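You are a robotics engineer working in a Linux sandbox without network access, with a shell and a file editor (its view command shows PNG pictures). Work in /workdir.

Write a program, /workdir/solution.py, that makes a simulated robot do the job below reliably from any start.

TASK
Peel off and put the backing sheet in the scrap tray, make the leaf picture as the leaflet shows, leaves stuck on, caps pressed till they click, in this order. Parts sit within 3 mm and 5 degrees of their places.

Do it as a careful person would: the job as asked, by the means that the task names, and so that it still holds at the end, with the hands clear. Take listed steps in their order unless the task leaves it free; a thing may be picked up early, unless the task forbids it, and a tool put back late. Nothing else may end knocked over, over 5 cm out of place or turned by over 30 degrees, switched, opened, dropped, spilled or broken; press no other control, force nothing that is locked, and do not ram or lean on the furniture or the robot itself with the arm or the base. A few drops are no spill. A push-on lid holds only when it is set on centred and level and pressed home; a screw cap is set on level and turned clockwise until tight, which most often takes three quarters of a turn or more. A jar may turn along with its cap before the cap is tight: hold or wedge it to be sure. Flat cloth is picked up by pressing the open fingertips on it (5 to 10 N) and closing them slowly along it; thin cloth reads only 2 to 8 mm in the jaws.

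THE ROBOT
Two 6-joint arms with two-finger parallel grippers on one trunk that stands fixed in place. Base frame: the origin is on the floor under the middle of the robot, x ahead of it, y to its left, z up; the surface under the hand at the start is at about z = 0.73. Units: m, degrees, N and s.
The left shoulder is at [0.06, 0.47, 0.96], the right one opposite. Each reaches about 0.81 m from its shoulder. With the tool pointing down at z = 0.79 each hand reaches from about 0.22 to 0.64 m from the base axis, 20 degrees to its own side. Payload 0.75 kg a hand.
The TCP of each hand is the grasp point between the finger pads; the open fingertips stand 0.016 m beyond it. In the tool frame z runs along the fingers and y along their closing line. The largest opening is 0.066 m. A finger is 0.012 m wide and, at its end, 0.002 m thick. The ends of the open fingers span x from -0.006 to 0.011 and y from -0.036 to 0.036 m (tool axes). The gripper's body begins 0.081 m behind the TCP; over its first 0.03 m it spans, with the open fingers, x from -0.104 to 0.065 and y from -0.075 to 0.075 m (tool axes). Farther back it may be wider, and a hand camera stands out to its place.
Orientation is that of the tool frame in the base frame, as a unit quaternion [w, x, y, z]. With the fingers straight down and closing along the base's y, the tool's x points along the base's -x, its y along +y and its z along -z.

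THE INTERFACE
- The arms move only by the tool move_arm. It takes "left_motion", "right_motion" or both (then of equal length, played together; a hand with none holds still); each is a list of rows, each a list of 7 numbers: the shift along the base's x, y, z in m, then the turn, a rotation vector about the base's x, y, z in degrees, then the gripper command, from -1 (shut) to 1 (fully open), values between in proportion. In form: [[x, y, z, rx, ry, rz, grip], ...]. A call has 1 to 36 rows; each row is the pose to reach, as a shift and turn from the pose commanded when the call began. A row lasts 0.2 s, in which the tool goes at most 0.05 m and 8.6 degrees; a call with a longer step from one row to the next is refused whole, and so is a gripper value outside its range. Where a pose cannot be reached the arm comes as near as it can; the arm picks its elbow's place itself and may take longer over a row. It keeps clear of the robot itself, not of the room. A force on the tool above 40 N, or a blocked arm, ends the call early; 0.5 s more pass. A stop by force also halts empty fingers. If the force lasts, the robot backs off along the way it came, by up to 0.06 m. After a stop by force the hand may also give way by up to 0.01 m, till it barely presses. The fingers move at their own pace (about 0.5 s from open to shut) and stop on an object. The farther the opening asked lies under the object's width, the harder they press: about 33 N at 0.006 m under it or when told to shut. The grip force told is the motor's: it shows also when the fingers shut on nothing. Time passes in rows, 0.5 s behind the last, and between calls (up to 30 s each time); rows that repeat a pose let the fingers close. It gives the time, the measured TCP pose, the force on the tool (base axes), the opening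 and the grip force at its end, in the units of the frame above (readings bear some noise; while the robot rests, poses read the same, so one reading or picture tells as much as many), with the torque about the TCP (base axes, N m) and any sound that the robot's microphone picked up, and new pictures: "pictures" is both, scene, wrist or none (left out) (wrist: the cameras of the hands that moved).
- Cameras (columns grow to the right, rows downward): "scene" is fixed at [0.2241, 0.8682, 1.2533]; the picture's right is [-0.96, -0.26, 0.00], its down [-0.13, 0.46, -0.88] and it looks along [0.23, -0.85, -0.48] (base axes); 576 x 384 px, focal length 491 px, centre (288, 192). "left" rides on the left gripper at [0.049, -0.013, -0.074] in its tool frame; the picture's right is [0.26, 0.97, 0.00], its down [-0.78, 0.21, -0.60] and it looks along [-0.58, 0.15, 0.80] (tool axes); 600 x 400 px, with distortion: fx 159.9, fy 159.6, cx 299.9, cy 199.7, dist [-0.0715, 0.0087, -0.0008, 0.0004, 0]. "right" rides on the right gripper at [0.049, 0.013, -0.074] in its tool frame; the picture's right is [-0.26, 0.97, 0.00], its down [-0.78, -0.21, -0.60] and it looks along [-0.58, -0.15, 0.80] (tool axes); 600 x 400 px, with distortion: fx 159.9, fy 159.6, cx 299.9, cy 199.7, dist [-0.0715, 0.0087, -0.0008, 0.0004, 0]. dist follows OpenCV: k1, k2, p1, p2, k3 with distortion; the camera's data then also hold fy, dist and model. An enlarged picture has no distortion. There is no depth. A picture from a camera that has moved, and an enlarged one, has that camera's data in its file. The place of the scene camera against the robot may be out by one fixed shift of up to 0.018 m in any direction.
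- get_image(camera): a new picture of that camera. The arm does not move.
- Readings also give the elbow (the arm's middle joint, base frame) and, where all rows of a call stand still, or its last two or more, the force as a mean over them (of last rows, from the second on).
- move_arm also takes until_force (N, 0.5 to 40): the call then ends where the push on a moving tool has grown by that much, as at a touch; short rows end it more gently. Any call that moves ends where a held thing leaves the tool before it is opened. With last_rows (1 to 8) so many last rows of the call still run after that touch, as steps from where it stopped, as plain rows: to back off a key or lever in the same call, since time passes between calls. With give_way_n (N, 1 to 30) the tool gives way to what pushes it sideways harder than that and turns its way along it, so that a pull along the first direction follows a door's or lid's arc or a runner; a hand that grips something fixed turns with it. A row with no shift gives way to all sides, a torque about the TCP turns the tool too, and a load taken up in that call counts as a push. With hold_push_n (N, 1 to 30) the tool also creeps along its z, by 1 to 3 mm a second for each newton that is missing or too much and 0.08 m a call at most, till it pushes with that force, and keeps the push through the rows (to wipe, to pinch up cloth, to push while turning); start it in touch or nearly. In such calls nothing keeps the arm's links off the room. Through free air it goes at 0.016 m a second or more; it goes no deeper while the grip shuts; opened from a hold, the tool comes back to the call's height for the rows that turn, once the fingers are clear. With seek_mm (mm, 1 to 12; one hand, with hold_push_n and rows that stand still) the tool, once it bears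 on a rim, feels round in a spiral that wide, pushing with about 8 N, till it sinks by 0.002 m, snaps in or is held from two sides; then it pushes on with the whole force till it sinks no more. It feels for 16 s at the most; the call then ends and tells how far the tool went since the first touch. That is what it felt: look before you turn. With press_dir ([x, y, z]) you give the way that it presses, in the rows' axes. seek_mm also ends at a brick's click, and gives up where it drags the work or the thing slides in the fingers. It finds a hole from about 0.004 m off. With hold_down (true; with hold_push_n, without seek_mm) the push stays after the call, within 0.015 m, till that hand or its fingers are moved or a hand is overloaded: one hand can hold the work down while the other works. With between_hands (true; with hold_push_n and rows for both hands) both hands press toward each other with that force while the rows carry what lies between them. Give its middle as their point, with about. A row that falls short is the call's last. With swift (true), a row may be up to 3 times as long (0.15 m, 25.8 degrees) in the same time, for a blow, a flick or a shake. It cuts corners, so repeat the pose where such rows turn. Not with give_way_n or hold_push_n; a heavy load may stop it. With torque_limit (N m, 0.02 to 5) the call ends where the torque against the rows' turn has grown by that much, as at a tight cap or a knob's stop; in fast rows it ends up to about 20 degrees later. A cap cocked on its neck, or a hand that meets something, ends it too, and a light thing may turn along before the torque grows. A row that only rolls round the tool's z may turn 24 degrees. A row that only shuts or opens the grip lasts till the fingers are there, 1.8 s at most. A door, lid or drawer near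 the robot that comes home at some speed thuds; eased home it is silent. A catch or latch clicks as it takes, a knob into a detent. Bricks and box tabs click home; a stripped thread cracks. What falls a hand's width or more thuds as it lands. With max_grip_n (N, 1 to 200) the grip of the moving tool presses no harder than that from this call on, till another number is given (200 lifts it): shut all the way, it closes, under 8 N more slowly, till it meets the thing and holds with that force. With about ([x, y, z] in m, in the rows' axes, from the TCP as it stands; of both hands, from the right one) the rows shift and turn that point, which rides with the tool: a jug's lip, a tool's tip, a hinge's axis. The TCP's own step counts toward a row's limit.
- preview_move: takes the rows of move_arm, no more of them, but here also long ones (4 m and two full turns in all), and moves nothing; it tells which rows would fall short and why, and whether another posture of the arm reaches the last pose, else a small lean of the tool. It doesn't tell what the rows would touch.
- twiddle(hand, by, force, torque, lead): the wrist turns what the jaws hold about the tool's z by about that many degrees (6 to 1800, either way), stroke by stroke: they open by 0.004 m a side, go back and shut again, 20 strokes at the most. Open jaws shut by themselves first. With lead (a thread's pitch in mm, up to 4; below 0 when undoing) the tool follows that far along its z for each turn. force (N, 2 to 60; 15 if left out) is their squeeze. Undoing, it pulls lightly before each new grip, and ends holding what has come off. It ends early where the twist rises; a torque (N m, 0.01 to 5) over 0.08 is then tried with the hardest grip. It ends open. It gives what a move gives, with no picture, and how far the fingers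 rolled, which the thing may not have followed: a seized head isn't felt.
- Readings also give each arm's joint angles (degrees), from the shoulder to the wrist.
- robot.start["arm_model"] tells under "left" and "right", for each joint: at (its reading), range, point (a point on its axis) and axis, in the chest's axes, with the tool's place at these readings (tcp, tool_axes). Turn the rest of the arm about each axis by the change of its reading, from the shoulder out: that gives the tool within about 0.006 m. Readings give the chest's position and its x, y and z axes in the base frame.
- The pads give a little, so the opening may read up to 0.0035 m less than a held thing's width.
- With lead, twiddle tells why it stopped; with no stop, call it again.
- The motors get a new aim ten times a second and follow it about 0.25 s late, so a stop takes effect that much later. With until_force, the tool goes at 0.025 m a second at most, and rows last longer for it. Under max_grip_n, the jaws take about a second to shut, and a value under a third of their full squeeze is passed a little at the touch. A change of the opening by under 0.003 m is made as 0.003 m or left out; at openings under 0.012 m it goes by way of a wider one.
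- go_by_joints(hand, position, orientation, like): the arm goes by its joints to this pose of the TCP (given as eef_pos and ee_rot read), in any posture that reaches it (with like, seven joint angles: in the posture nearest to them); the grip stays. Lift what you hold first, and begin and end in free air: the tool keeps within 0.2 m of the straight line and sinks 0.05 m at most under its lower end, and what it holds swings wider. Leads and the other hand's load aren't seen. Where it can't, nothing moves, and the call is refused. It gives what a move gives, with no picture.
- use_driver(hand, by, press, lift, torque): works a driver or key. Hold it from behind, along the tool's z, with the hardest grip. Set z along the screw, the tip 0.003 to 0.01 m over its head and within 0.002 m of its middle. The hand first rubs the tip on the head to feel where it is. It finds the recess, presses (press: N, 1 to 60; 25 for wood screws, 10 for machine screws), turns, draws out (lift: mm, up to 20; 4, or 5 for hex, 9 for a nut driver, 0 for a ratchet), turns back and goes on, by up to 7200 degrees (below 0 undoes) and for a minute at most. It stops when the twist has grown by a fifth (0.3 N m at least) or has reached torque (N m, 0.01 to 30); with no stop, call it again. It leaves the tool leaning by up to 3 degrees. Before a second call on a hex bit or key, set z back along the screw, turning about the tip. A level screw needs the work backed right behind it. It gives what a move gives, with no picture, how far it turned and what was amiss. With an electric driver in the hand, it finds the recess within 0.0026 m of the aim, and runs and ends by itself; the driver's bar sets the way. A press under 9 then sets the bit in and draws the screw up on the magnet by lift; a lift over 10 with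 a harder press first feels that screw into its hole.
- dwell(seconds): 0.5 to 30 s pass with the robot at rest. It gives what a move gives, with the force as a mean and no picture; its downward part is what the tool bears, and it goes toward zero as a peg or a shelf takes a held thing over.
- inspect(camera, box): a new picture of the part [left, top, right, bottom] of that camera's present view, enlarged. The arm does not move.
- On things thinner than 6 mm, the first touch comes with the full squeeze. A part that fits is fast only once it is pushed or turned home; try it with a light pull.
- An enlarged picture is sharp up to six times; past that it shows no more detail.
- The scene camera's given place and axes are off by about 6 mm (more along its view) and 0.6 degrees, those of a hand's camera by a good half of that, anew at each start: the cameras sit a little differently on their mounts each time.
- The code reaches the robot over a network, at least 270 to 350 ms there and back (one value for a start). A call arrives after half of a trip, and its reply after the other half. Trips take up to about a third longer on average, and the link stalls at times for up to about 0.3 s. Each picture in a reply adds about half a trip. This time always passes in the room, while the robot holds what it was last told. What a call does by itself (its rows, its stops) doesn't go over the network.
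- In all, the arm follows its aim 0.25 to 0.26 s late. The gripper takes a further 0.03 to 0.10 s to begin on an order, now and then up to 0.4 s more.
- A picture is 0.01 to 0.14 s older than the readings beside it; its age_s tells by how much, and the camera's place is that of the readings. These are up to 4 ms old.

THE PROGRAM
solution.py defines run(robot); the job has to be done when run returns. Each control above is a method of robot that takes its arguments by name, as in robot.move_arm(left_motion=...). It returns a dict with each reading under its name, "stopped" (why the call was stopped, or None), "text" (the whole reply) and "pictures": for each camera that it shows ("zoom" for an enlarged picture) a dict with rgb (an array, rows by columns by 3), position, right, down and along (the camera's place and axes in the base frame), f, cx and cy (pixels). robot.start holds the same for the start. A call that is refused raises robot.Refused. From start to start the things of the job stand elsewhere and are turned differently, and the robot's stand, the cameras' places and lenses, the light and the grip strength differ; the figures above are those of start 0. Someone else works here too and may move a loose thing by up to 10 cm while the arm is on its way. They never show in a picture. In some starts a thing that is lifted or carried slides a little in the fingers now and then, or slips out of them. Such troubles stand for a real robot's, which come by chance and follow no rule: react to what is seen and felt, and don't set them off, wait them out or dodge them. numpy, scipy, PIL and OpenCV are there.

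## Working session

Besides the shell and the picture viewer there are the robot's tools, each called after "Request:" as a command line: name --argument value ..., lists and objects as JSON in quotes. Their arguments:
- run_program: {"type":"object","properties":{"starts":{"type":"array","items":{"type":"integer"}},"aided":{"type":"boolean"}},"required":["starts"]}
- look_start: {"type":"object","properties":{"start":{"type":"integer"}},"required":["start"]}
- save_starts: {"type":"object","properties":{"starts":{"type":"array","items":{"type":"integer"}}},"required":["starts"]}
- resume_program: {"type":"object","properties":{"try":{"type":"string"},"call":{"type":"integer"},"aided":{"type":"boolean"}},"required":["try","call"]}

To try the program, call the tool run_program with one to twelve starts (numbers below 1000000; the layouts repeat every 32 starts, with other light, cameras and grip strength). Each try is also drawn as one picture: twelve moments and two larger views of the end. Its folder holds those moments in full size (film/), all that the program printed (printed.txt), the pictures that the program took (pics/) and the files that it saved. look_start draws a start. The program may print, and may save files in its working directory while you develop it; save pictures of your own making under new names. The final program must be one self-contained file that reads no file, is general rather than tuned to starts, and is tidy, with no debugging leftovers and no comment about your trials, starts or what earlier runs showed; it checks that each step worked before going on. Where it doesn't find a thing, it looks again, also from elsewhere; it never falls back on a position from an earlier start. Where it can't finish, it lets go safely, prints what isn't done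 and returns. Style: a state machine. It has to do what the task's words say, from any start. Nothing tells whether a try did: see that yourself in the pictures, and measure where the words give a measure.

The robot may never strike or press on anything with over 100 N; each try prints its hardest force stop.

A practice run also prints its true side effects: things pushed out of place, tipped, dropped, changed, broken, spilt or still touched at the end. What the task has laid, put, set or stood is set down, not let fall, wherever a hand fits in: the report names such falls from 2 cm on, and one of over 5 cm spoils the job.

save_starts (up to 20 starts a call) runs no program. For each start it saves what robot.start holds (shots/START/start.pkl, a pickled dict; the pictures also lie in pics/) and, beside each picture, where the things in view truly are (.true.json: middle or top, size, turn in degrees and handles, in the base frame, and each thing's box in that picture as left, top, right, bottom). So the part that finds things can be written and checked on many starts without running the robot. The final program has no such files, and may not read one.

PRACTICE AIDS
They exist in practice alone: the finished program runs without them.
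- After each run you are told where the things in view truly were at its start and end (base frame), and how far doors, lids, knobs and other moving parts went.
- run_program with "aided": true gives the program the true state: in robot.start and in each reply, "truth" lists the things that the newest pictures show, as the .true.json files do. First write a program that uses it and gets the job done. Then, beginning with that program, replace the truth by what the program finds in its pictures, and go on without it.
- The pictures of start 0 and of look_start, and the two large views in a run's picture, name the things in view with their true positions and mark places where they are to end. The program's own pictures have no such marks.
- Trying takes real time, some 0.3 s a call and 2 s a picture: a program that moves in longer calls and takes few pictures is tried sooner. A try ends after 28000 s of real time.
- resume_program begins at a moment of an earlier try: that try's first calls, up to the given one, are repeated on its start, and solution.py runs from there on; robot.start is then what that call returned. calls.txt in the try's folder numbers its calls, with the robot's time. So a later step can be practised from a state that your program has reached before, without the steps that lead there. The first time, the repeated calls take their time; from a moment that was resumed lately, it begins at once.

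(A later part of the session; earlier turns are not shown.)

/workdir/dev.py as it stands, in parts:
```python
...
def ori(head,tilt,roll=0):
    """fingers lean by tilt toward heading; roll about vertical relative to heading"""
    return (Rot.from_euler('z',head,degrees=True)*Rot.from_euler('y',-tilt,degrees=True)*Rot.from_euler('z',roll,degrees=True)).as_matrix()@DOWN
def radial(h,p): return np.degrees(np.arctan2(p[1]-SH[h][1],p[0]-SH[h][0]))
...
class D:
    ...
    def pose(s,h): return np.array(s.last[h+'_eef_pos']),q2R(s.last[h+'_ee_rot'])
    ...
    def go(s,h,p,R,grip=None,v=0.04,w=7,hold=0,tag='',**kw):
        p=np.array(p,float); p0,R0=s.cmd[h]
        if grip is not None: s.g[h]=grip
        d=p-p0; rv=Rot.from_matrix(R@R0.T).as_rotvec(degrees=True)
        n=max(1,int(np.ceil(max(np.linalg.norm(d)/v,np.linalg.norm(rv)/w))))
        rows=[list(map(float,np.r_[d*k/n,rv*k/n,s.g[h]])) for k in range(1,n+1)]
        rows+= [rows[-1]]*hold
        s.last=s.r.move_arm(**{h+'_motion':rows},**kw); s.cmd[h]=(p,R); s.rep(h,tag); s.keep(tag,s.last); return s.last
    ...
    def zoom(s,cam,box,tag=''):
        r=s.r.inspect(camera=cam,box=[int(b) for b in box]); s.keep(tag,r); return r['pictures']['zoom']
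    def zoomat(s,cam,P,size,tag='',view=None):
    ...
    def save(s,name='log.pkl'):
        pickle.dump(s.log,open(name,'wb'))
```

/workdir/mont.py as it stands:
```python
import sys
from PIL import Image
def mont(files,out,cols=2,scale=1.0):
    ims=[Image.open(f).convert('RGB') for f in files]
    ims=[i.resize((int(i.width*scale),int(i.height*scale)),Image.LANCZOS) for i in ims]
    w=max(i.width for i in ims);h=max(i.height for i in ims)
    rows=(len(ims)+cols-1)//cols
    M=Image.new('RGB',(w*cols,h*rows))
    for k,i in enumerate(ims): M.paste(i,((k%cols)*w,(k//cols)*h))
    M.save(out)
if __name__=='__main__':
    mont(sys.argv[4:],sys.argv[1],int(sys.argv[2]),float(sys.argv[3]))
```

View /tmp/m.png

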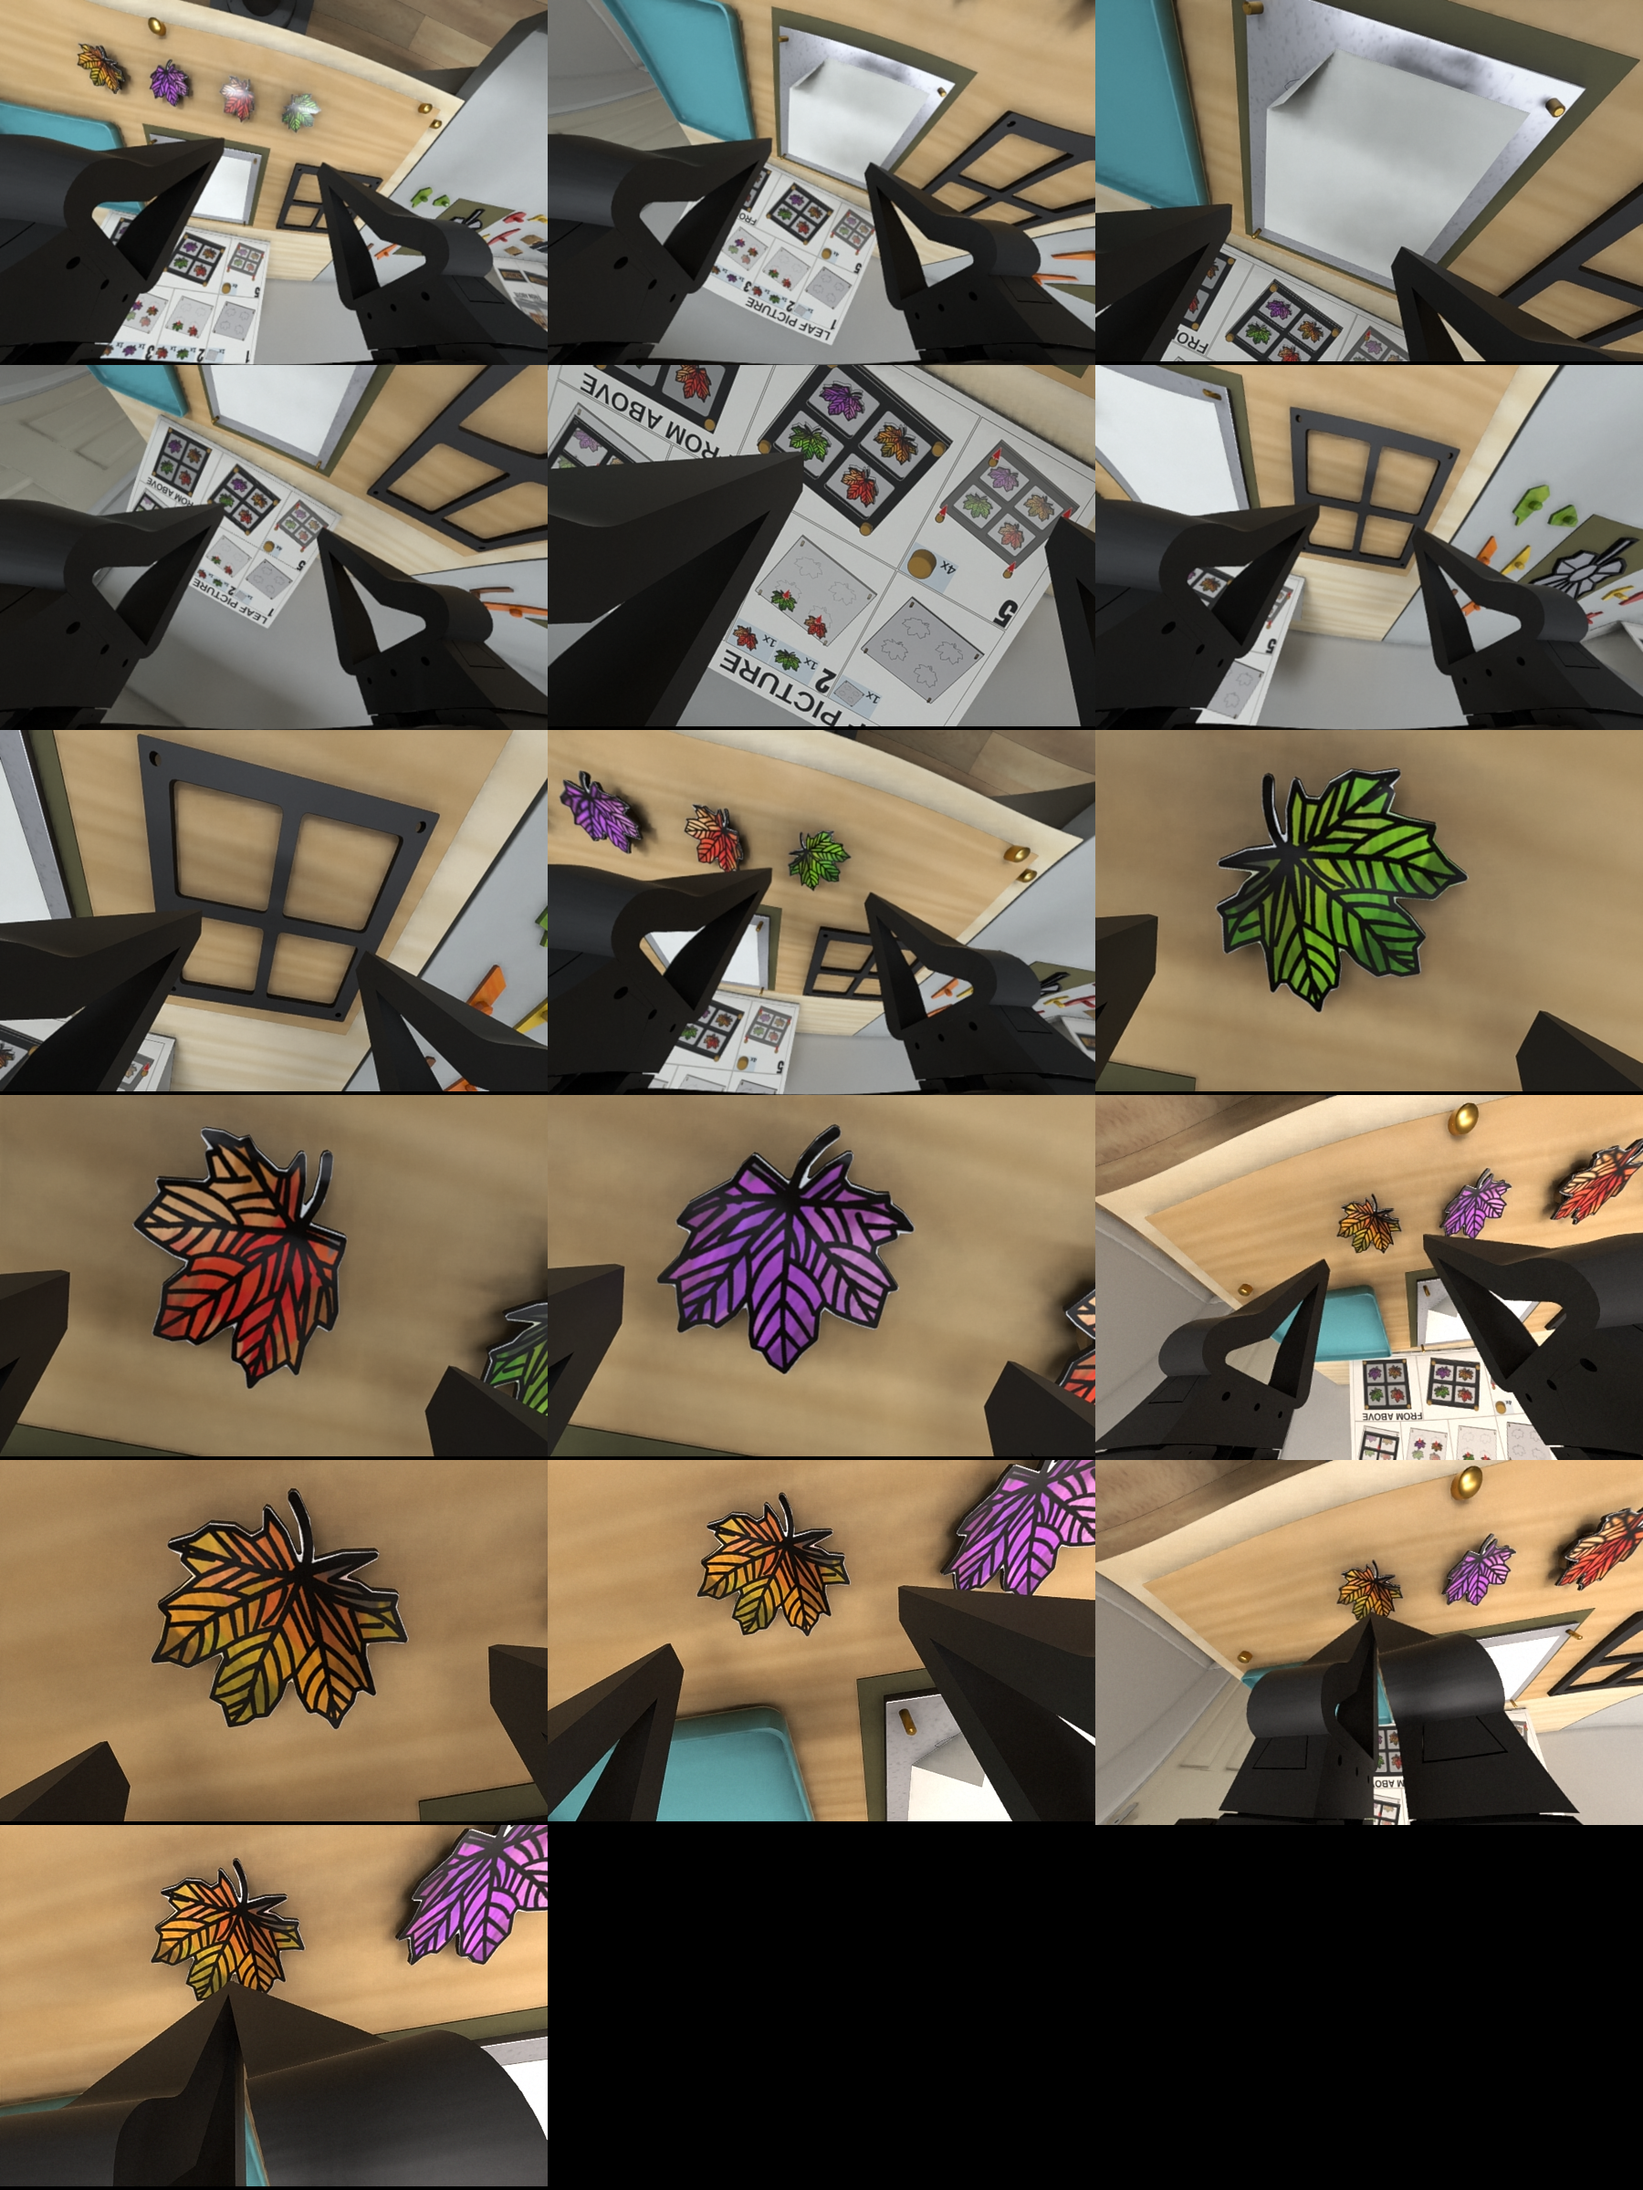

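```bash
cd /workdir; cat > vis.py <<'E'
import numpy as np, cv2, json, pickle
from PIL import Image
from scipy.spatial.transform import Rotation as Rot
from scipy.optimize import least_squares
class Cam:
    def __init__(s,p):
        s.rgb=p.get('rgb'); s.p=np.array(p['position'],float)
        R=np.array([p['right'],p['down'],p['along']],float).T
        u,_,v=np.linalg.svd(R); s.R=u@v
        s.fx=p['f']; s.fy=p.get('fy',p['f']); s.cx=p['cx']; s.cy=p['cy']; s.d=np.array(p.get('dist',np.zeros(5)),float)
    def moved(s,x):
        import copy; c=copy.copy(s); c.p=s.p+x[:3]; c.R=Rot.from_rotvec(x[3:6]).as_matrix()@s.R; return c
    def proj(s,P):
        q=(np.asarray(P,float)-s.p)@s.R; x=q[...,0]/q[...,2]; y=q[...,1]/q[...,2]
        k1,k2,p1,p2,k3=s.d; r2=x*x+y*y; k=1+r2*(k1+r2*(k2+r2*k3))
        return np.stack([s.cx+s.fx*(x*k+2*p1*x*y+p2*(r2+2*x*x))-0.5,s.cy+s.fy*(y*k+p1*(r2+2*y*y)+2*p2*x*y)-0.5],-1)
    def ray(s,uv):
        uv=np.asarray(uv,float); xd=(uv[...,0]+0.5-s.cx)/s.fx; yd=(uv[...,1]+0.5-s.cy)/s.fy; x,y=xd,yd
        k1,k2,p1,p2,k3=s.d
        for _ in range(20):
            r2=x*x+y*y; k=1+r2*(k1+r2*(k2+r2*k3))
            x,y=(xd-2*p1*x*y-p2*(r2+2*x*x))/k,(yd-p1*(r2+2*y*y)-2*p2*x*y)/k
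        return np.stack([x,y,np.ones_like(x)],-1)@s.R.T
    def onz(s,uv,z):
        r=s.ray(uv); return s.p+r*((z-s.p[2])/r[...,2])[...,None]
    def rect(s,c,half,z,res):
        n=int(round(2*half/res)); t=(np.arange(n)-(n-1)/2)*res
        X,Y=np.meshgrid(c[0]-t,c[1]-t,indexing='ij')
        uv=s.proj(np.stack([X,Y,np.full_like(X,z)],-1)).astype(np.float32)
        return cv2.remap(s.rgb,uv[...,0],uv[...,1],cv2.INTER_CUBIC)
def load(f):
    f=f.replace('.png',''); p=json.load(open(f+'.json')); p['rgb']=np.array(Image.open(f+'.png').convert('RGB')); return Cam(p)
def grid(img,box,k,out):
    x0,y0,x1,y1=box; im=cv2.resize(img[y0:y1,x0:x1],None,fx=k,fy=k,interpolation=cv2.INTER_CUBIC).copy()
    st=10 if k>=5 else 20 if k>=3 else 50
    for x in range(-(-x0//st)*st,x1,st):
        X=int((x-x0+.5)*k); cv2.line(im,(X,0),(X,8),(255,255,0)); cv2.putText(im,str(x),(X-10,20),0,0.35,(255,255,0))
    for y in range(-(-y0//st)*st,y1,st):
        Y=int((y-y0+.5)*k); cv2.line(im,(0,Y),(8,Y),(255,255,0)); cv2.putText(im,str(y),(10,Y+4),0,0.35,(255,255,0))
    Image.fromarray(im).save(out)
E
python3 - <<'E'
from vis import *
c=load('runs/004_start0/pics/002_zoom')
# panel top corners / mat corners, rough by eye
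pts={'pfl':(40,283),'pnl':(411,337),'pnr':(520,145),'pfr':(192,101)}
W={'pfl':(0.652,0.164,0.746),'pnl':(0.468,0.164,0.746),'pnr':(0.468,-0.02,0.746),'pfr':(0.652,-0.02,0.746)}
for k in pts: print(k,c.onz(pts[k],0.746),W[k])
off=np.mean([np.array(W[k])-c.onz(pts[k],0.746) for k in pts],0); print(off)
for uv in [(3,302),(432,367),(551,145),(186,100)]: print('mat',c.onz(uv,0.7395)+off-[0.56,0.072,0])
for uv in [(63,272),(399,323),(500,149),(204,111)]: print('pin',c.onz(uv,0.746)+off-[0.56,0.072,0])
for uv in [(82,267),(389,311),(461,190),(410,140),(226,118)]: print('sheet',c.onz(uv,0.746)+off-[0.56,0.072,0])
c=load('runs/004_start0/pics/004_zoom')
a=c.rect(np.array([0.56,0.322])-off[:2],0.11,0.747,0.00025)
c=load('runs/004_start0/pics/002_zoom')
b=c.rect(np.array([0.56,0.072])-off[:2],0.11,0.746,0.00025)
Image.fromarray(np.hstack([a,b])).save('/tmp/m.png')
E
```

```text
pfl [0.65128032 0.16430344 0.746     ] (0.652, 0.164, 0.746)
pnl [0.47124126 0.16096851 0.746     ] (0.468, 0.164, 0.746)
pnr [ 0.47193482 -0.0231051   0.746     ] (0.468, -0.02, 0.746)
pfr [ 0.65734929 -0.0238638   0.746     ] (0.652, -0.02, 0.746)
[-0.00295142  0.00242424  0.        ]
mat [0.10270277 0.10502176 0.7395    ]
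mat [-0.10479089  0.10214947  0.7395    ]
mat [-0.10365946 -0.10844134  0.7395    ]
mat [ 0.10362469 -0.10510003  0.7395    ]
pin [0.08240378 0.08322299 0.746     ]
pin [-0.08301253  0.0822095   0.746     ]
pin [-0.08213358 -0.08575306  0.746     ]
pin [ 0.08343148 -0.08434076  0.746     ]
sheet [0.07579869 0.07686164 0.746     ]
sheet [-0.07552985  0.07414261  0.746     ]
sheet [-0.0750062 -0.0395735  0.746    ]
sheet [-0.03388705 -0.0826647   0.746     ]
sheet [ 0.06885256 -0.07999933  0.746     ]
```

View /tmp/m.png

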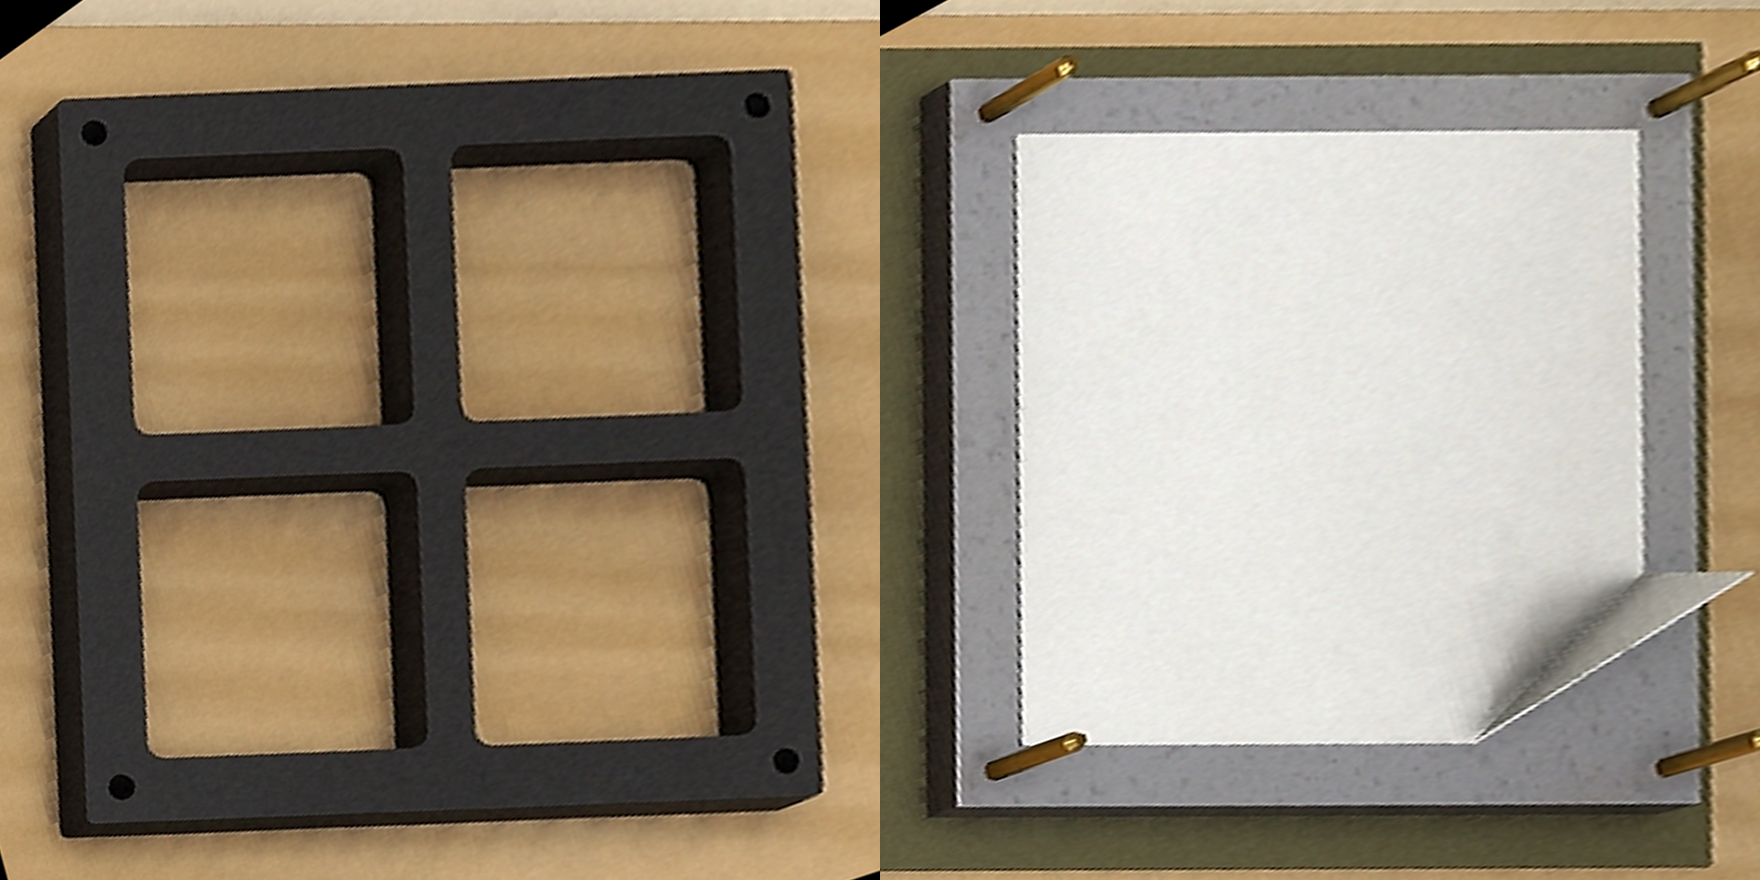

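```bash
cd /workdir; cat > exp.py <<'E'
def run(robot):
    d=D(robot); P=np.array([0.51,0.022,0.746])
    p=[0.25,-0.35,0.95]; d.go('right',p,ori(radial('right',p),0))
    for h,sg in (('left',1),('right',-1)):
        poses=[([0.46,0.10*sg,0.86],10,0),([0.50,0.06*sg,0.86],25,0),([0.50,0.06*sg,0.86],25,45*sg),([0.50,0.06*sg,0.86],25,-40*sg),([0.54,0.06*sg,0.83],30,0),([0.55,0.04*sg,0.80],40,0),([0.48,0.10*sg,0.80],5,0),([0.48,0.10*sg,0.90],15,0)]
        for k,(p,t,r) in enumerate(poses):
            d.go(h,p,ori(radial(h,p),t,r),pictures='wrist',tag=f'{h}{k}')
        p=[0.40,0.25*sg,0.86]; R=ori(0,0); 
        for g in (1,0.33,-0.33,-1):
            d.go(h,p,R,grip=g,hold=2,tag='grip')
            d.zoom(h,[210,100,390,220],'fing')
            if h=='left' and g in (1,-1): d.zoomat('scene',d.pose(h)[0]+[0,0,0.02],0.14,'sfing')
        p=[0.25,0.35*sg,0.95]; d.go(h,p,ori(radial(h,p),0),grip=1)
    d.save()
E
cat dev.py exp.py > solution.py
```

```text
(no output)
```

Request:
run_program --starts '[1,6,7]'

```text
start 1: the program ran to its end; ended at 63 s after 37 calls; force stops 0; side effects: none; picture: runs/006_start1/film.png
truly, at the start (base frame, m): backing sheet middle [0.51, 0.022, 0.761], turned -90.0 degrees; scrap tray top [0.51, -0.223, 0.743], turned -90.0 degrees; inked leaf middle [0.34, 0.067, 0.75], turned -102.0 degrees; inked leaf middle [0.34, 0.157, 0.75], turned -75.0 degrees; inked leaf middle [0.34, -0.113, 0.75], turned -82.0 degrees; inked leaf middle [0.34, -0.023, 0.75], turned -110.0 degrees; window frame middle [0.51, 0.272, 0.743], turned -88.0 degrees; corner cap middle [0.296, 0.395, 0.736], turned 39.0 degrees; corner cap middle [0.282, 0.346, 0.745], turned 40.0 degrees; corner cap middle [0.282, -0.037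, 0.745], turned -29.0 degrees; corner cap middle [0.386, -0.296, 0.745], turned 148.0 degrees; picture work board middle [0.45, 0.022, 0.738], turned -90.0 degrees; foil panel middle [0.51, 0.022, 0.751], turned -90.0 degrees; scrap tray middle [0.51, -0.223, 0.749], turned -90.0 degrees
truly, at the end (base frame, m): backing sheet middle [0.51, 0.022, 0.761], turned -90.0 degrees; scrap tray top [0.51, -0.223, 0.743], turned -90.0 degrees; inked leaf middle [0.34, 0.067, 0.75], turned -102.0 degrees; inked leaf middle [0.34, 0.157, 0.75], turned -75.0 degrees; inked leaf middle [0.34, -0.113, 0.75], turned -82.0 degrees; inked leaf middle [0.34, -0.023, 0.75], turned -110.0 degrees; window frame middle [0.51, 0.272, 0.743], turned -88.0 degrees; corner cap middle [0.296, 0.395, 0.736], turned 39.0 degrees; corner cap middle [0.282, 0.346, 0.745], turned 40.0 degrees; corner cap middle [0.282, -0.037, 0.745], turned -29.0 degrees; corner cap middle [0.386, -0.296, 0.745], turned 148.0 degrees; leaf pane middle [0.446, 0.508, 0.739], turned 0.0 degrees; scrap tray middle [0.51, -0.223, 0.749], turned -90.0 degrees; leaf pane middle [0.551, 0.497, 0.739], turned 144.0 degrees; leaf pane middle [0.545, 0.574, 0.739], turned 38.0 degrees; picture work board middle [0.45, 0.022, 0.738], turned -90.0 degrees
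0.8557] err [-2.1  2.1 -4.3] rerr [ 0.2  0.9 -0.1] F [4.1, -3.0, -3.7] gap 0.0 25.6 q [32.7, 19.5, 0.0, 104.5, 0.4, 56.9, 32.3]  
 left t 33.1 pos [0.2514 0.3496 0.9528] err [ 1.4 -0.4  2.8] rerr [-0.6  0.3 -0.1] F [6.7, -4.6, 1.3] gap 0.066 0.0 q [31.6, -21.4, 0.0, 132.6, 0.7, 68.8, -1.1]  
right0 right t 35.7 pos [ 0.4577 -0.1059  0.8584] err [-2.3 -5.9 -1.6] rerr [ 0.2  1.2 -0.1] F [-10.1, -8.4, -0.7] gap 0.066 0.1 q [42.1, 36.9, 0.0, 74.3, 1.3, 59.6, -1.1]  
right1 right t 37.3 pos [ 0.4972 -0.0677  0.8574] err [-2.8 -7.7 -2.6] rerr [-0.4  1.6  0.5] F [-10.5, -9.6, 0.6] gap 0.066 0.0 q [42.2, 39.4, 0.0, 72.9, 1.7, 44.2, -2.0]  
right2 right t 39.8 pos [ 0.4996 -0.0635  0.8587] err [-0.4 -3.5 -1.3] rerr [0.4 0.3 0. ] F [2.2, 0.7, 1.8] gap 0.066 0.0 q [42.5, 39.5, 0.0, 72.9, 1.1, 42.6, 44.0]  
right3 right t 43.4 pos [ 0.495  -0.0637  0.8583] err [-5.  -3.7 -1.7] rerr [-0.1  2.   0.5] F [-9.6, -9.9, 0.3] gap 0.066 0.1 q [42.5, 39.6, 0.0, 72.2, 2.1, 44.9, -41.9]  
right4 right t 45.9 pos [ 0.5342 -0.0639  0.8272] err [-5.8 -3.9 -2.8] rerr [0.1 1.2 0.9] F [-10.5, -8.5, 2.7] gap 0.066 0.1 q [40.2, 45.3, 0.0, 69.6, 2.3, 36.0, -2.6]  
right5 right t 47.3 pos [ 0.548  -0.0429  0.8032] err [-2.  -2.9  3.2] rerr [0.1 0.8 0.4] F [3.4, 2.2, 3.4] gap 0.066 0.1 q [40.9, 48.8, 0.0, 72.4, 3.2, 19.4, -3.4]  
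right6 right t 49.5 pos [ 0.475  -0.1059  0.7953] err [-5.  -5.9 -4.7] rerr [0.1 1.3 0. ] F [-8.1, -7.6, -0.6] gap 0.066 0.0 q [40.9, 48.4, 0.0, 65.3, 1.2, 62.4, -1.0]  
right7 right t 51.1 pos [ 0.4781 -0.1035  0.8896] err [ -1.9  -3.5 -10.4] rerr [-0.4  2.   0. ] F [13.0, 11.8, -1.9] gap 0.066 0.0 q [40.8, 35.4, 0.0, 71.2, 1.2, 60.1, -1.0]  
grip right t 54.0 pos [ 0.3966 -0.252   0.8583] err [-3.4 -2.  -1.7] rerr [0.1 0.8 0.3] F [9.1, 7.7, -3.0] gap 0.066 0.0 q [32.7, 18.9, 0.0, 104.8, 0.7, 56.9, 31.9]  
grip right t 56.2 pos [ 0.3963 -0.2522  0.8584] err [-3.7 -2.2 -1.6] rerr [ 0.1  0.8 -0.1] F [7.0, 4.5, -4.0] gap 0.044 0.0 q [32.7, 18.9, 0.0, 104.9, 0.7, 56.9, 32.3]  
grip right t 58.3 pos [ 0.3961 -0.2524  0.8585] err [-3.9 -2.4 -1.5] rerr [ 0.1  0.8 -0.1] F [7.7, 4.1, -3.9] gap 0.022 0.1 q [32.7, 18.8, 0.0, 104.9, 0.7, 57.0, 32.3]  
grip right t 60.5 pos [ 0.3959 -0.2524  0.8586] err [-4.1 -2.4 -1.4] rerr [ 0.1  0.8 -0.1] F [7.5, 5.0, -4.0] gap 0.0 26.0 q [32.7, 18.8, 0.0, 105.0, 0.6, 57.0, 32.3]  
 right t 63.0 pos [ 0.2515 -0.349   0.9554] err [1.5 1.  5.4] rerr [0.8 0.4 0.1] F [5.6, 4.1, 0.7] gap 0.0657 0.1 q [31.5, -21.6, 0.0, 132.2, 1.0, 69.3, -1.4]

start 6: the program ran to its end; ended at 63 s after 37 calls; force stops 0; side effects: none; picture: runs/006_start6/film.png
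truly, at the start (base frame, m): backing sheet middle [0.51, 0.022, 0.761], turned -90.0 degrees; scrap tray top [0.51, -0.223, 0.743], turned -90.0 degrees; inked leaf middle [0.34, 0.067, 0.75], turned -102.0 degrees; inked leaf middle [0.34, 0.157, 0.75], turned -75.0 degrees; inked leaf middle [0.34, -0.113, 0.75], turned -82.0 degrees; inked leaf middle [0.34, -0.023, 0.75], turned -110.0 degrees; window frame middle [0.51, 0.272, 0.743], turned -88.0 degrees; corner cap middle [0.334, 0.213, 0.745], turned -77.0 degrees; corner cap middle [0.261, 0.114, 0.737], turned 83.0 degrees; corner cap middle [0.262, -0.044, 0.736], turned 180.0 degrees; corner cap middle [0.287, -0.221, 0.745], turned 76.0 degrees; picture work board middle [0.45, 0.022, 0.738], turned -90.0 degrees; foil panel middle [0.51, 0.022, 0.751], turned -90.0 degrees; scrap tray middle [0.51, -0.223, 0.749], turned -90.0 degrees
truly, at the end (base frame, m): backing sheet middle [0.51, 0.022, 0.761], turned -90.0 degrees; scrap tray top [0.51, -0.223, 0.743], turned -90.0 degrees; inked leaf middle [0.34, 0.067, 0.75], turned -102.0 degrees; inked leaf middle [0.34, -0.113, 0.75], turned -82.0 degrees; inked leaf middle [0.34, -0.023, 0.75], turned -110.0 degrees; window frame middle [0.51, 0.272, 0.743], turned -88.0 degrees; corner cap middle [0.287, -0.221, 0.745], turned 76.0 degrees; leaf pane middle [0.446, 0.508, 0.739], turned 0.0 degrees; scrap tray middle [0.51, -0.223, 0.749], turned -90.0 degrees; leaf pane middle [0.443, 0.592, 0.739], turned -94.0 degrees; leaf pane middle [0.551, 0.497, 0.739], turned 144.0 degrees; leaf pane middle [0.545, 0.574, 0.739], turned 38.0 degrees; picture work board middle [0.45, 0.022, 0.738], turned -90.0 degrees
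] err [-4.4  1.4 -1.8] rerr [0.  0.7 0. ] F [3.2, -2.6, -3.4] gap 0.0 23.0 q [32.9, 18.9, 0.0, 104.9, 0.5, 56.8, 32.5]  
 left t 32.8 pos [0.2514 0.3484 0.955 ] err [ 1.4 -1.6  5. ] rerr [-0.8  0.2  0.2] F [6.6, -5.0, 0.8] gap 0.0659 0.2 q [31.7, -21.5, 0.0, 132.2, 0.9, 69.1, -0.8]  
right0 right t 35.5 pos [ 0.4574 -0.1083  0.8603] err [-2.6 -8.3  0.3] rerr [ 0.4  1.  -0.2] F [-8.3, -8.1, 1.2] gap 0.066 0.0 q [41.9, 36.2, 0.0, 75.1, 1.3, 59.2, -1.2]  
right1 right t 37.2 pos [ 0.4971 -0.0676  0.8579] err [-2.9 -7.6 -2.1] rerr [0.  1.3 0.3] F [-8.6, -8.4, 1.7] gap 0.066 0.1 q [42.2, 39.1, 0.0, 73.4, 2.0, 43.4, -2.1]  
right2 right t 39.7 pos [ 0.4979 -0.0635  0.8582] err [-2.1 -3.5 -1.8] rerr [ 0.3  0.2 -0. ] F [-6.6, -6.2, 1.0] gap 0.066 0.1 q [42.7, 39.3, 0.0, 73.3, 0.7, 42.5, 44.3]  
right3 right t 43.3 pos [ 0.496  -0.0621  0.8587] err [-4.  -2.1 -1.3] rerr [-0.   1.8  0.3] F [-8.6, -8.4, 0.8] gap 0.066 0.0 q [42.6, 39.9, 0.0, 71.7, 2.0, 44.8, -41.6]  
right4 right t 45.7 pos [ 0.5341 -0.0625  0.8268] err [-5.9 -2.5 -3.2] rerr [0.  1.6 0.8] F [-9.8, -8.6, 2.7] gap 0.066 0.1 q [40.2, 45.7, 0.0, 69.0, 2.5, 36.5, -2.5]  
right5 right t 47.1 pos [ 0.5494 -0.0444  0.8016] err [-0.6 -4.4  1.6] rerr [0.2 0.7 0.5] F [-0.9, 0.5, 3.4] gap 0.066 0.1 q [40.7, 49.0, 0.0, 72.4, 3.6, 19.1, -4.0]  
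right6 right t 49.4 pos [ 0.4761 -0.1053  0.7924] err [-3.9 -5.3 -7.6] rerr [ 0.1  1.5 -0.2] F [-4.7, -4.3, -1.1] gap 0.066 0.1 q [40.8, 48.8, 0.0, 65.0, 1.3, 62.2, -0.9]  
right7 right t 51.0 pos [ 0.4782 -0.1007  0.8883] err [ -1.8  -0.7 -11.7] rerr [-0.3  1.9 -0.1] F [12.3, 9.4, -1.9] gap 0.066 0.1 q [41.1, 36.0, 0.0, 70.6, 1.2, 60.1, -0.7]  
grip right t 53.9 pos [ 0.3963 -0.2528  0.8562] err [-3.7 -2.8 -3.8] rerr [-0.2  0.8  0.3] F [9.0, 6.4, -3.2] gap 0.066 0.0 q [32.7, 19.1, 0.0, 104.9, 0.3, 56.7, 32.2]  
grip right t 56.0 pos [ 0.3957 -0.2525  0.8564] err [-4.3 -2.5 -3.6] rerr [-0.1  0.9  0.2] F [6.7, 5.0, -4.5] gap 0.0439 0.0 q [32.7, 19.1, 0.0, 105.0, 0.5, 56.8, 32.2]  
grip right t 58.2 pos [ 0.3957 -0.2526  0.8566] err [-4.3 -2.6 -3.4] rerr [-0.1  0.9 -0.3] F [6.1, 3.9, -4.4] gap 0.022 0.1 q [32.7, 19.0, 0.0, 105.0, 0.5, 56.8, 32.6]  
grip right t 60.4 pos [ 0.3958 -0.2527  0.8569] err [-4.2 -2.7 -3.1] rerr [-0.1  0.8 -0.2] F [4.3, 3.6, -4.0] gap 0.0 23.4 q [32.7, 19.0, 0.0, 105.0, 0.5, 56.8, 32.6]  
 right t 63.0 pos [ 0.2512 -0.3495  0.9528] err [1.2 0.5 2.8] rerr [ 0.7  0.6 -0.1] F [5.3, 4.2, 0.5] gap 0.0659 0.0 q [31.5, -21.2, 0.0, 132.4, 1.0, 68.9, -1.1]

start 7: the program ran to its end; ended at 62 s after 37 calls; force stops 0; side effects: none; picture: runs/006_start7/film.png
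truly, at the start (base frame, m): backing sheet middle [0.51, 0.022, 0.761], turned -90.0 degrees; scrap tray top [0.51, -0.223, 0.743], turned -90.0 degrees; inked leaf middle [0.34, 0.067, 0.75], turned -102.0 degrees; inked leaf middle [0.34, 0.157, 0.75], turned -75.0 degrees; inked leaf middle [0.34, -0.113, 0.75], turned -82.0 degrees; inked leaf middle [0.34, -0.023, 0.75], turned -110.0 degrees; window frame middle [0.51, 0.272, 0.743], turned -88.0 degrees; corner cap middle [0.315, 0.395, 0.736], turned -39.0 degrees; corner cap middle [0.334, 0.357, 0.745], turned -173.0 degrees; corner cap middle [0.304, -0.311, 0.745], turned -128.0 degrees; corner cap middle [0.305, -0.232, 0.745], turned 47.0 degrees; picture work board middle [0.45, 0.022, 0.738], turned -90.0 degrees; scrap tray middle [0.51, -0.223, 0.749], turned -90.0 degrees; foil panel middle [0.51, 0.022, 0.751], turned -90.0 degrees
truly, at the end (base frame, m): backing sheet middle [0.51, 0.022, 0.761], turned -90.0 degrees; scrap tray top [0.51, -0.223, 0.743], turned -90.0 degrees; inked leaf middle [0.34, 0.067, 0.75], turned -102.0 degrees; inked leaf middle [0.34, 0.157, 0.75], turned -75.0 degrees; inked leaf middle [0.34, -0.113, 0.75], turned -82.0 degrees; inked leaf middle [0.34, -0.023, 0.75], turned -110.0 degrees; window frame middle [0.51, 0.272, 0.743], turned -88.0 degrees; corner cap middle [0.315, 0.395, 0.736], turned -39.0 degrees; corner cap middle [0.334, 0.357, 0.745], turned -173.0 degrees; corner cap middle [0.304, -0.311, 0.745], turned -128.0 degrees; corner cap middle [0.305, -0.232, 0.745], turned 47.0 degrees; leaf pane middle [0.446, 0.508, 0.739], turned 0.0 degrees; scrap tray middle [0.51, -0.223, 0.749], turned -90.0 degrees; leaf pane middle [0.552, 0.496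, 0.739], turned 144.0 degrees; picture work board middle [0.45, 0.022, 0.738], turned -90.0 degrees
err [-3.1  1.9 -4.1] rerr [ 0.1  0.8 -0.2] F [8.0, -5.0, -3.3] gap 0.0 17.2 q [32.8, 19.3, 0.0, 104.7, 0.4, 56.8, 32.3]  
 left t 32.0 pos [0.2514 0.3483 0.9531] err [ 1.4 -1.7  3.1] rerr [-0.7  0.4  0.2] F [5.7, -4.8, 0.4] gap 0.0657 0.0 q [31.7, -21.2, 0.0, 132.4, 0.9, 68.8, -0.8]  
right0 right t 34.6 pos [ 0.4568 -0.1045  0.8604] err [-3.2 -4.5  0.4] rerr [ 0.3  1.1 -0.2] F [-9.4, -7.7, 0.0] gap 0.066 0.1 q [42.3, 36.6, 0.0, 74.4, 1.2, 59.6, -0.8]  
right1 right t 36.2 pos [ 0.4962 -0.0651  0.859 ] err [-3.8 -5.1 -1. ] rerr [0.  1.1 0.1] F [-8.4, -7.5, 2.8] gap 0.066 0.0 q [42.6, 39.2, 0.0, 73.1, 1.3, 43.5, -1.2]  
right2 right t 38.6 pos [ 0.4985 -0.063   0.8587] err [-1.5 -3.  -1.3] rerr [ 0.2 -0.   0. ] F [-3.1, -4.0, 0.2] gap 0.066 0.2 q [42.8, 39.4, 0.0, 73.0, 0.4, 42.6, 44.5]  
right3 right t 42.2 pos [ 0.4967 -0.062   0.8584] err [-3.3 -2.  -1.6] rerr [-0.   1.8  0.3] F [-9.8, -9.6, 0.8] gap 0.066 0.1 q [42.6, 40.0, 0.0, 71.5, 1.8, 44.8, -41.5]  
right4 right t 44.6 pos [ 0.5341 -0.0629  0.8274] err [-5.9 -2.9 -2.6] rerr [-0.   0.9  0.9] F [-8.6, -7.3, 3.0] gap 0.066 0.1 q [40.3, 45.4, 0.0, 69.5, 2.0, 35.9, -2.3]  
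right5 right t 45.9 pos [ 0.549  -0.0426  0.8021] err [-1.  -2.6  2.1] rerr [0.4 0.9 0.4] F [0.4, 1.0, 4.0] gap 0.066 0.1 q [40.8, 49.0, 0.0, 72.2, 3.5, 19.3, -3.4]  
right6 right t 48.1 pos [ 0.4754 -0.1048  0.7936] err [-4.6 -4.8 -6.4] rerr [0.1 1.2 0. ] F [-5.8, -4.5, -1.9] gap 0.066 0.0 q [41.0, 48.6, 0.0, 65.1, 1.1, 62.2, -0.8]  
right7 right t 49.6 pos [ 0.4776 -0.1019  0.8864] err [ -2.4  -1.9 -13.6] rerr [-0.4  2.   0.1] F [12.4, 11.3, -1.2] gap 0.066 0.1 q [41.0, 35.9, 0.0, 71.1, 1.2, 59.8, -0.9]  
grip right t 52.5 pos [ 0.396  -0.2519  0.8565] err [-4.  -1.9 -3.5] rerr [0.  0.8 0.5] F [10.3, 6.7, -3.4] gap 0.066 0.0 q [32.8, 19.1, 0.0, 104.9, 0.6, 56.8, 32.0]  
grip right t 54.5 pos [ 0.3959 -0.2524  0.8568] err [-4.1 -2.4 -3.2] rerr [-0.2  0.7 -0.2] F [9.9, 5.8, -2.6] gap 0.044 0.0 q [32.8, 19.0, 0.0, 105.0, 0.3, 56.7, 32.8]  
grip right t 56.6 pos [ 0.3956 -0.2519  0.8571] err [-4.4 -1.9 -2.9] rerr [-0.1  0.7 -0.2] F [1.1, 1.3, -4.5] gap 0.022 0.0 q [32.8, 18.9, 0.0, 105.0, 0.4, 56.7, 32.7]  
grip right t 58.7 pos [ 0.3956 -0.2516  0.8574] err [-4.4 -1.6 -2.6] rerr [ 0.   0.7 -0.2] F [-0.1, 1.3, -4.9] gap 0.0 18.0 q [32.8, 18.9, 0.0, 105.0, 0.6, 56.7, 32.6]  
 right t 61.5 pos [ 0.2509 -0.3495  0.9537] err [0.9 0.5 3.7] rerr [ 0.8  0.6 -0.2] F [6.5, 4.2, -0.8] gap 0.0656 0.0 q [31.3, -21.4, 0.0, 132.4, 1.1, 69.1, -1.1]
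```

```bash
cd /workdir; ls runs; python3 mont.py /tmp/m.png 3 1 $(ls runs/*_start1/pics/*zoom.png | grep -v 005_st)
```

```text
002_start1
004_start0
005_start1
006_start1
006_start6
006_start7
```

```bash
cd /workdir; python3 mont.py /tmp/m.png 4 0.8 $(ls runs/006_start1/pics/*zoom.png)
```

```text
(no output)
```

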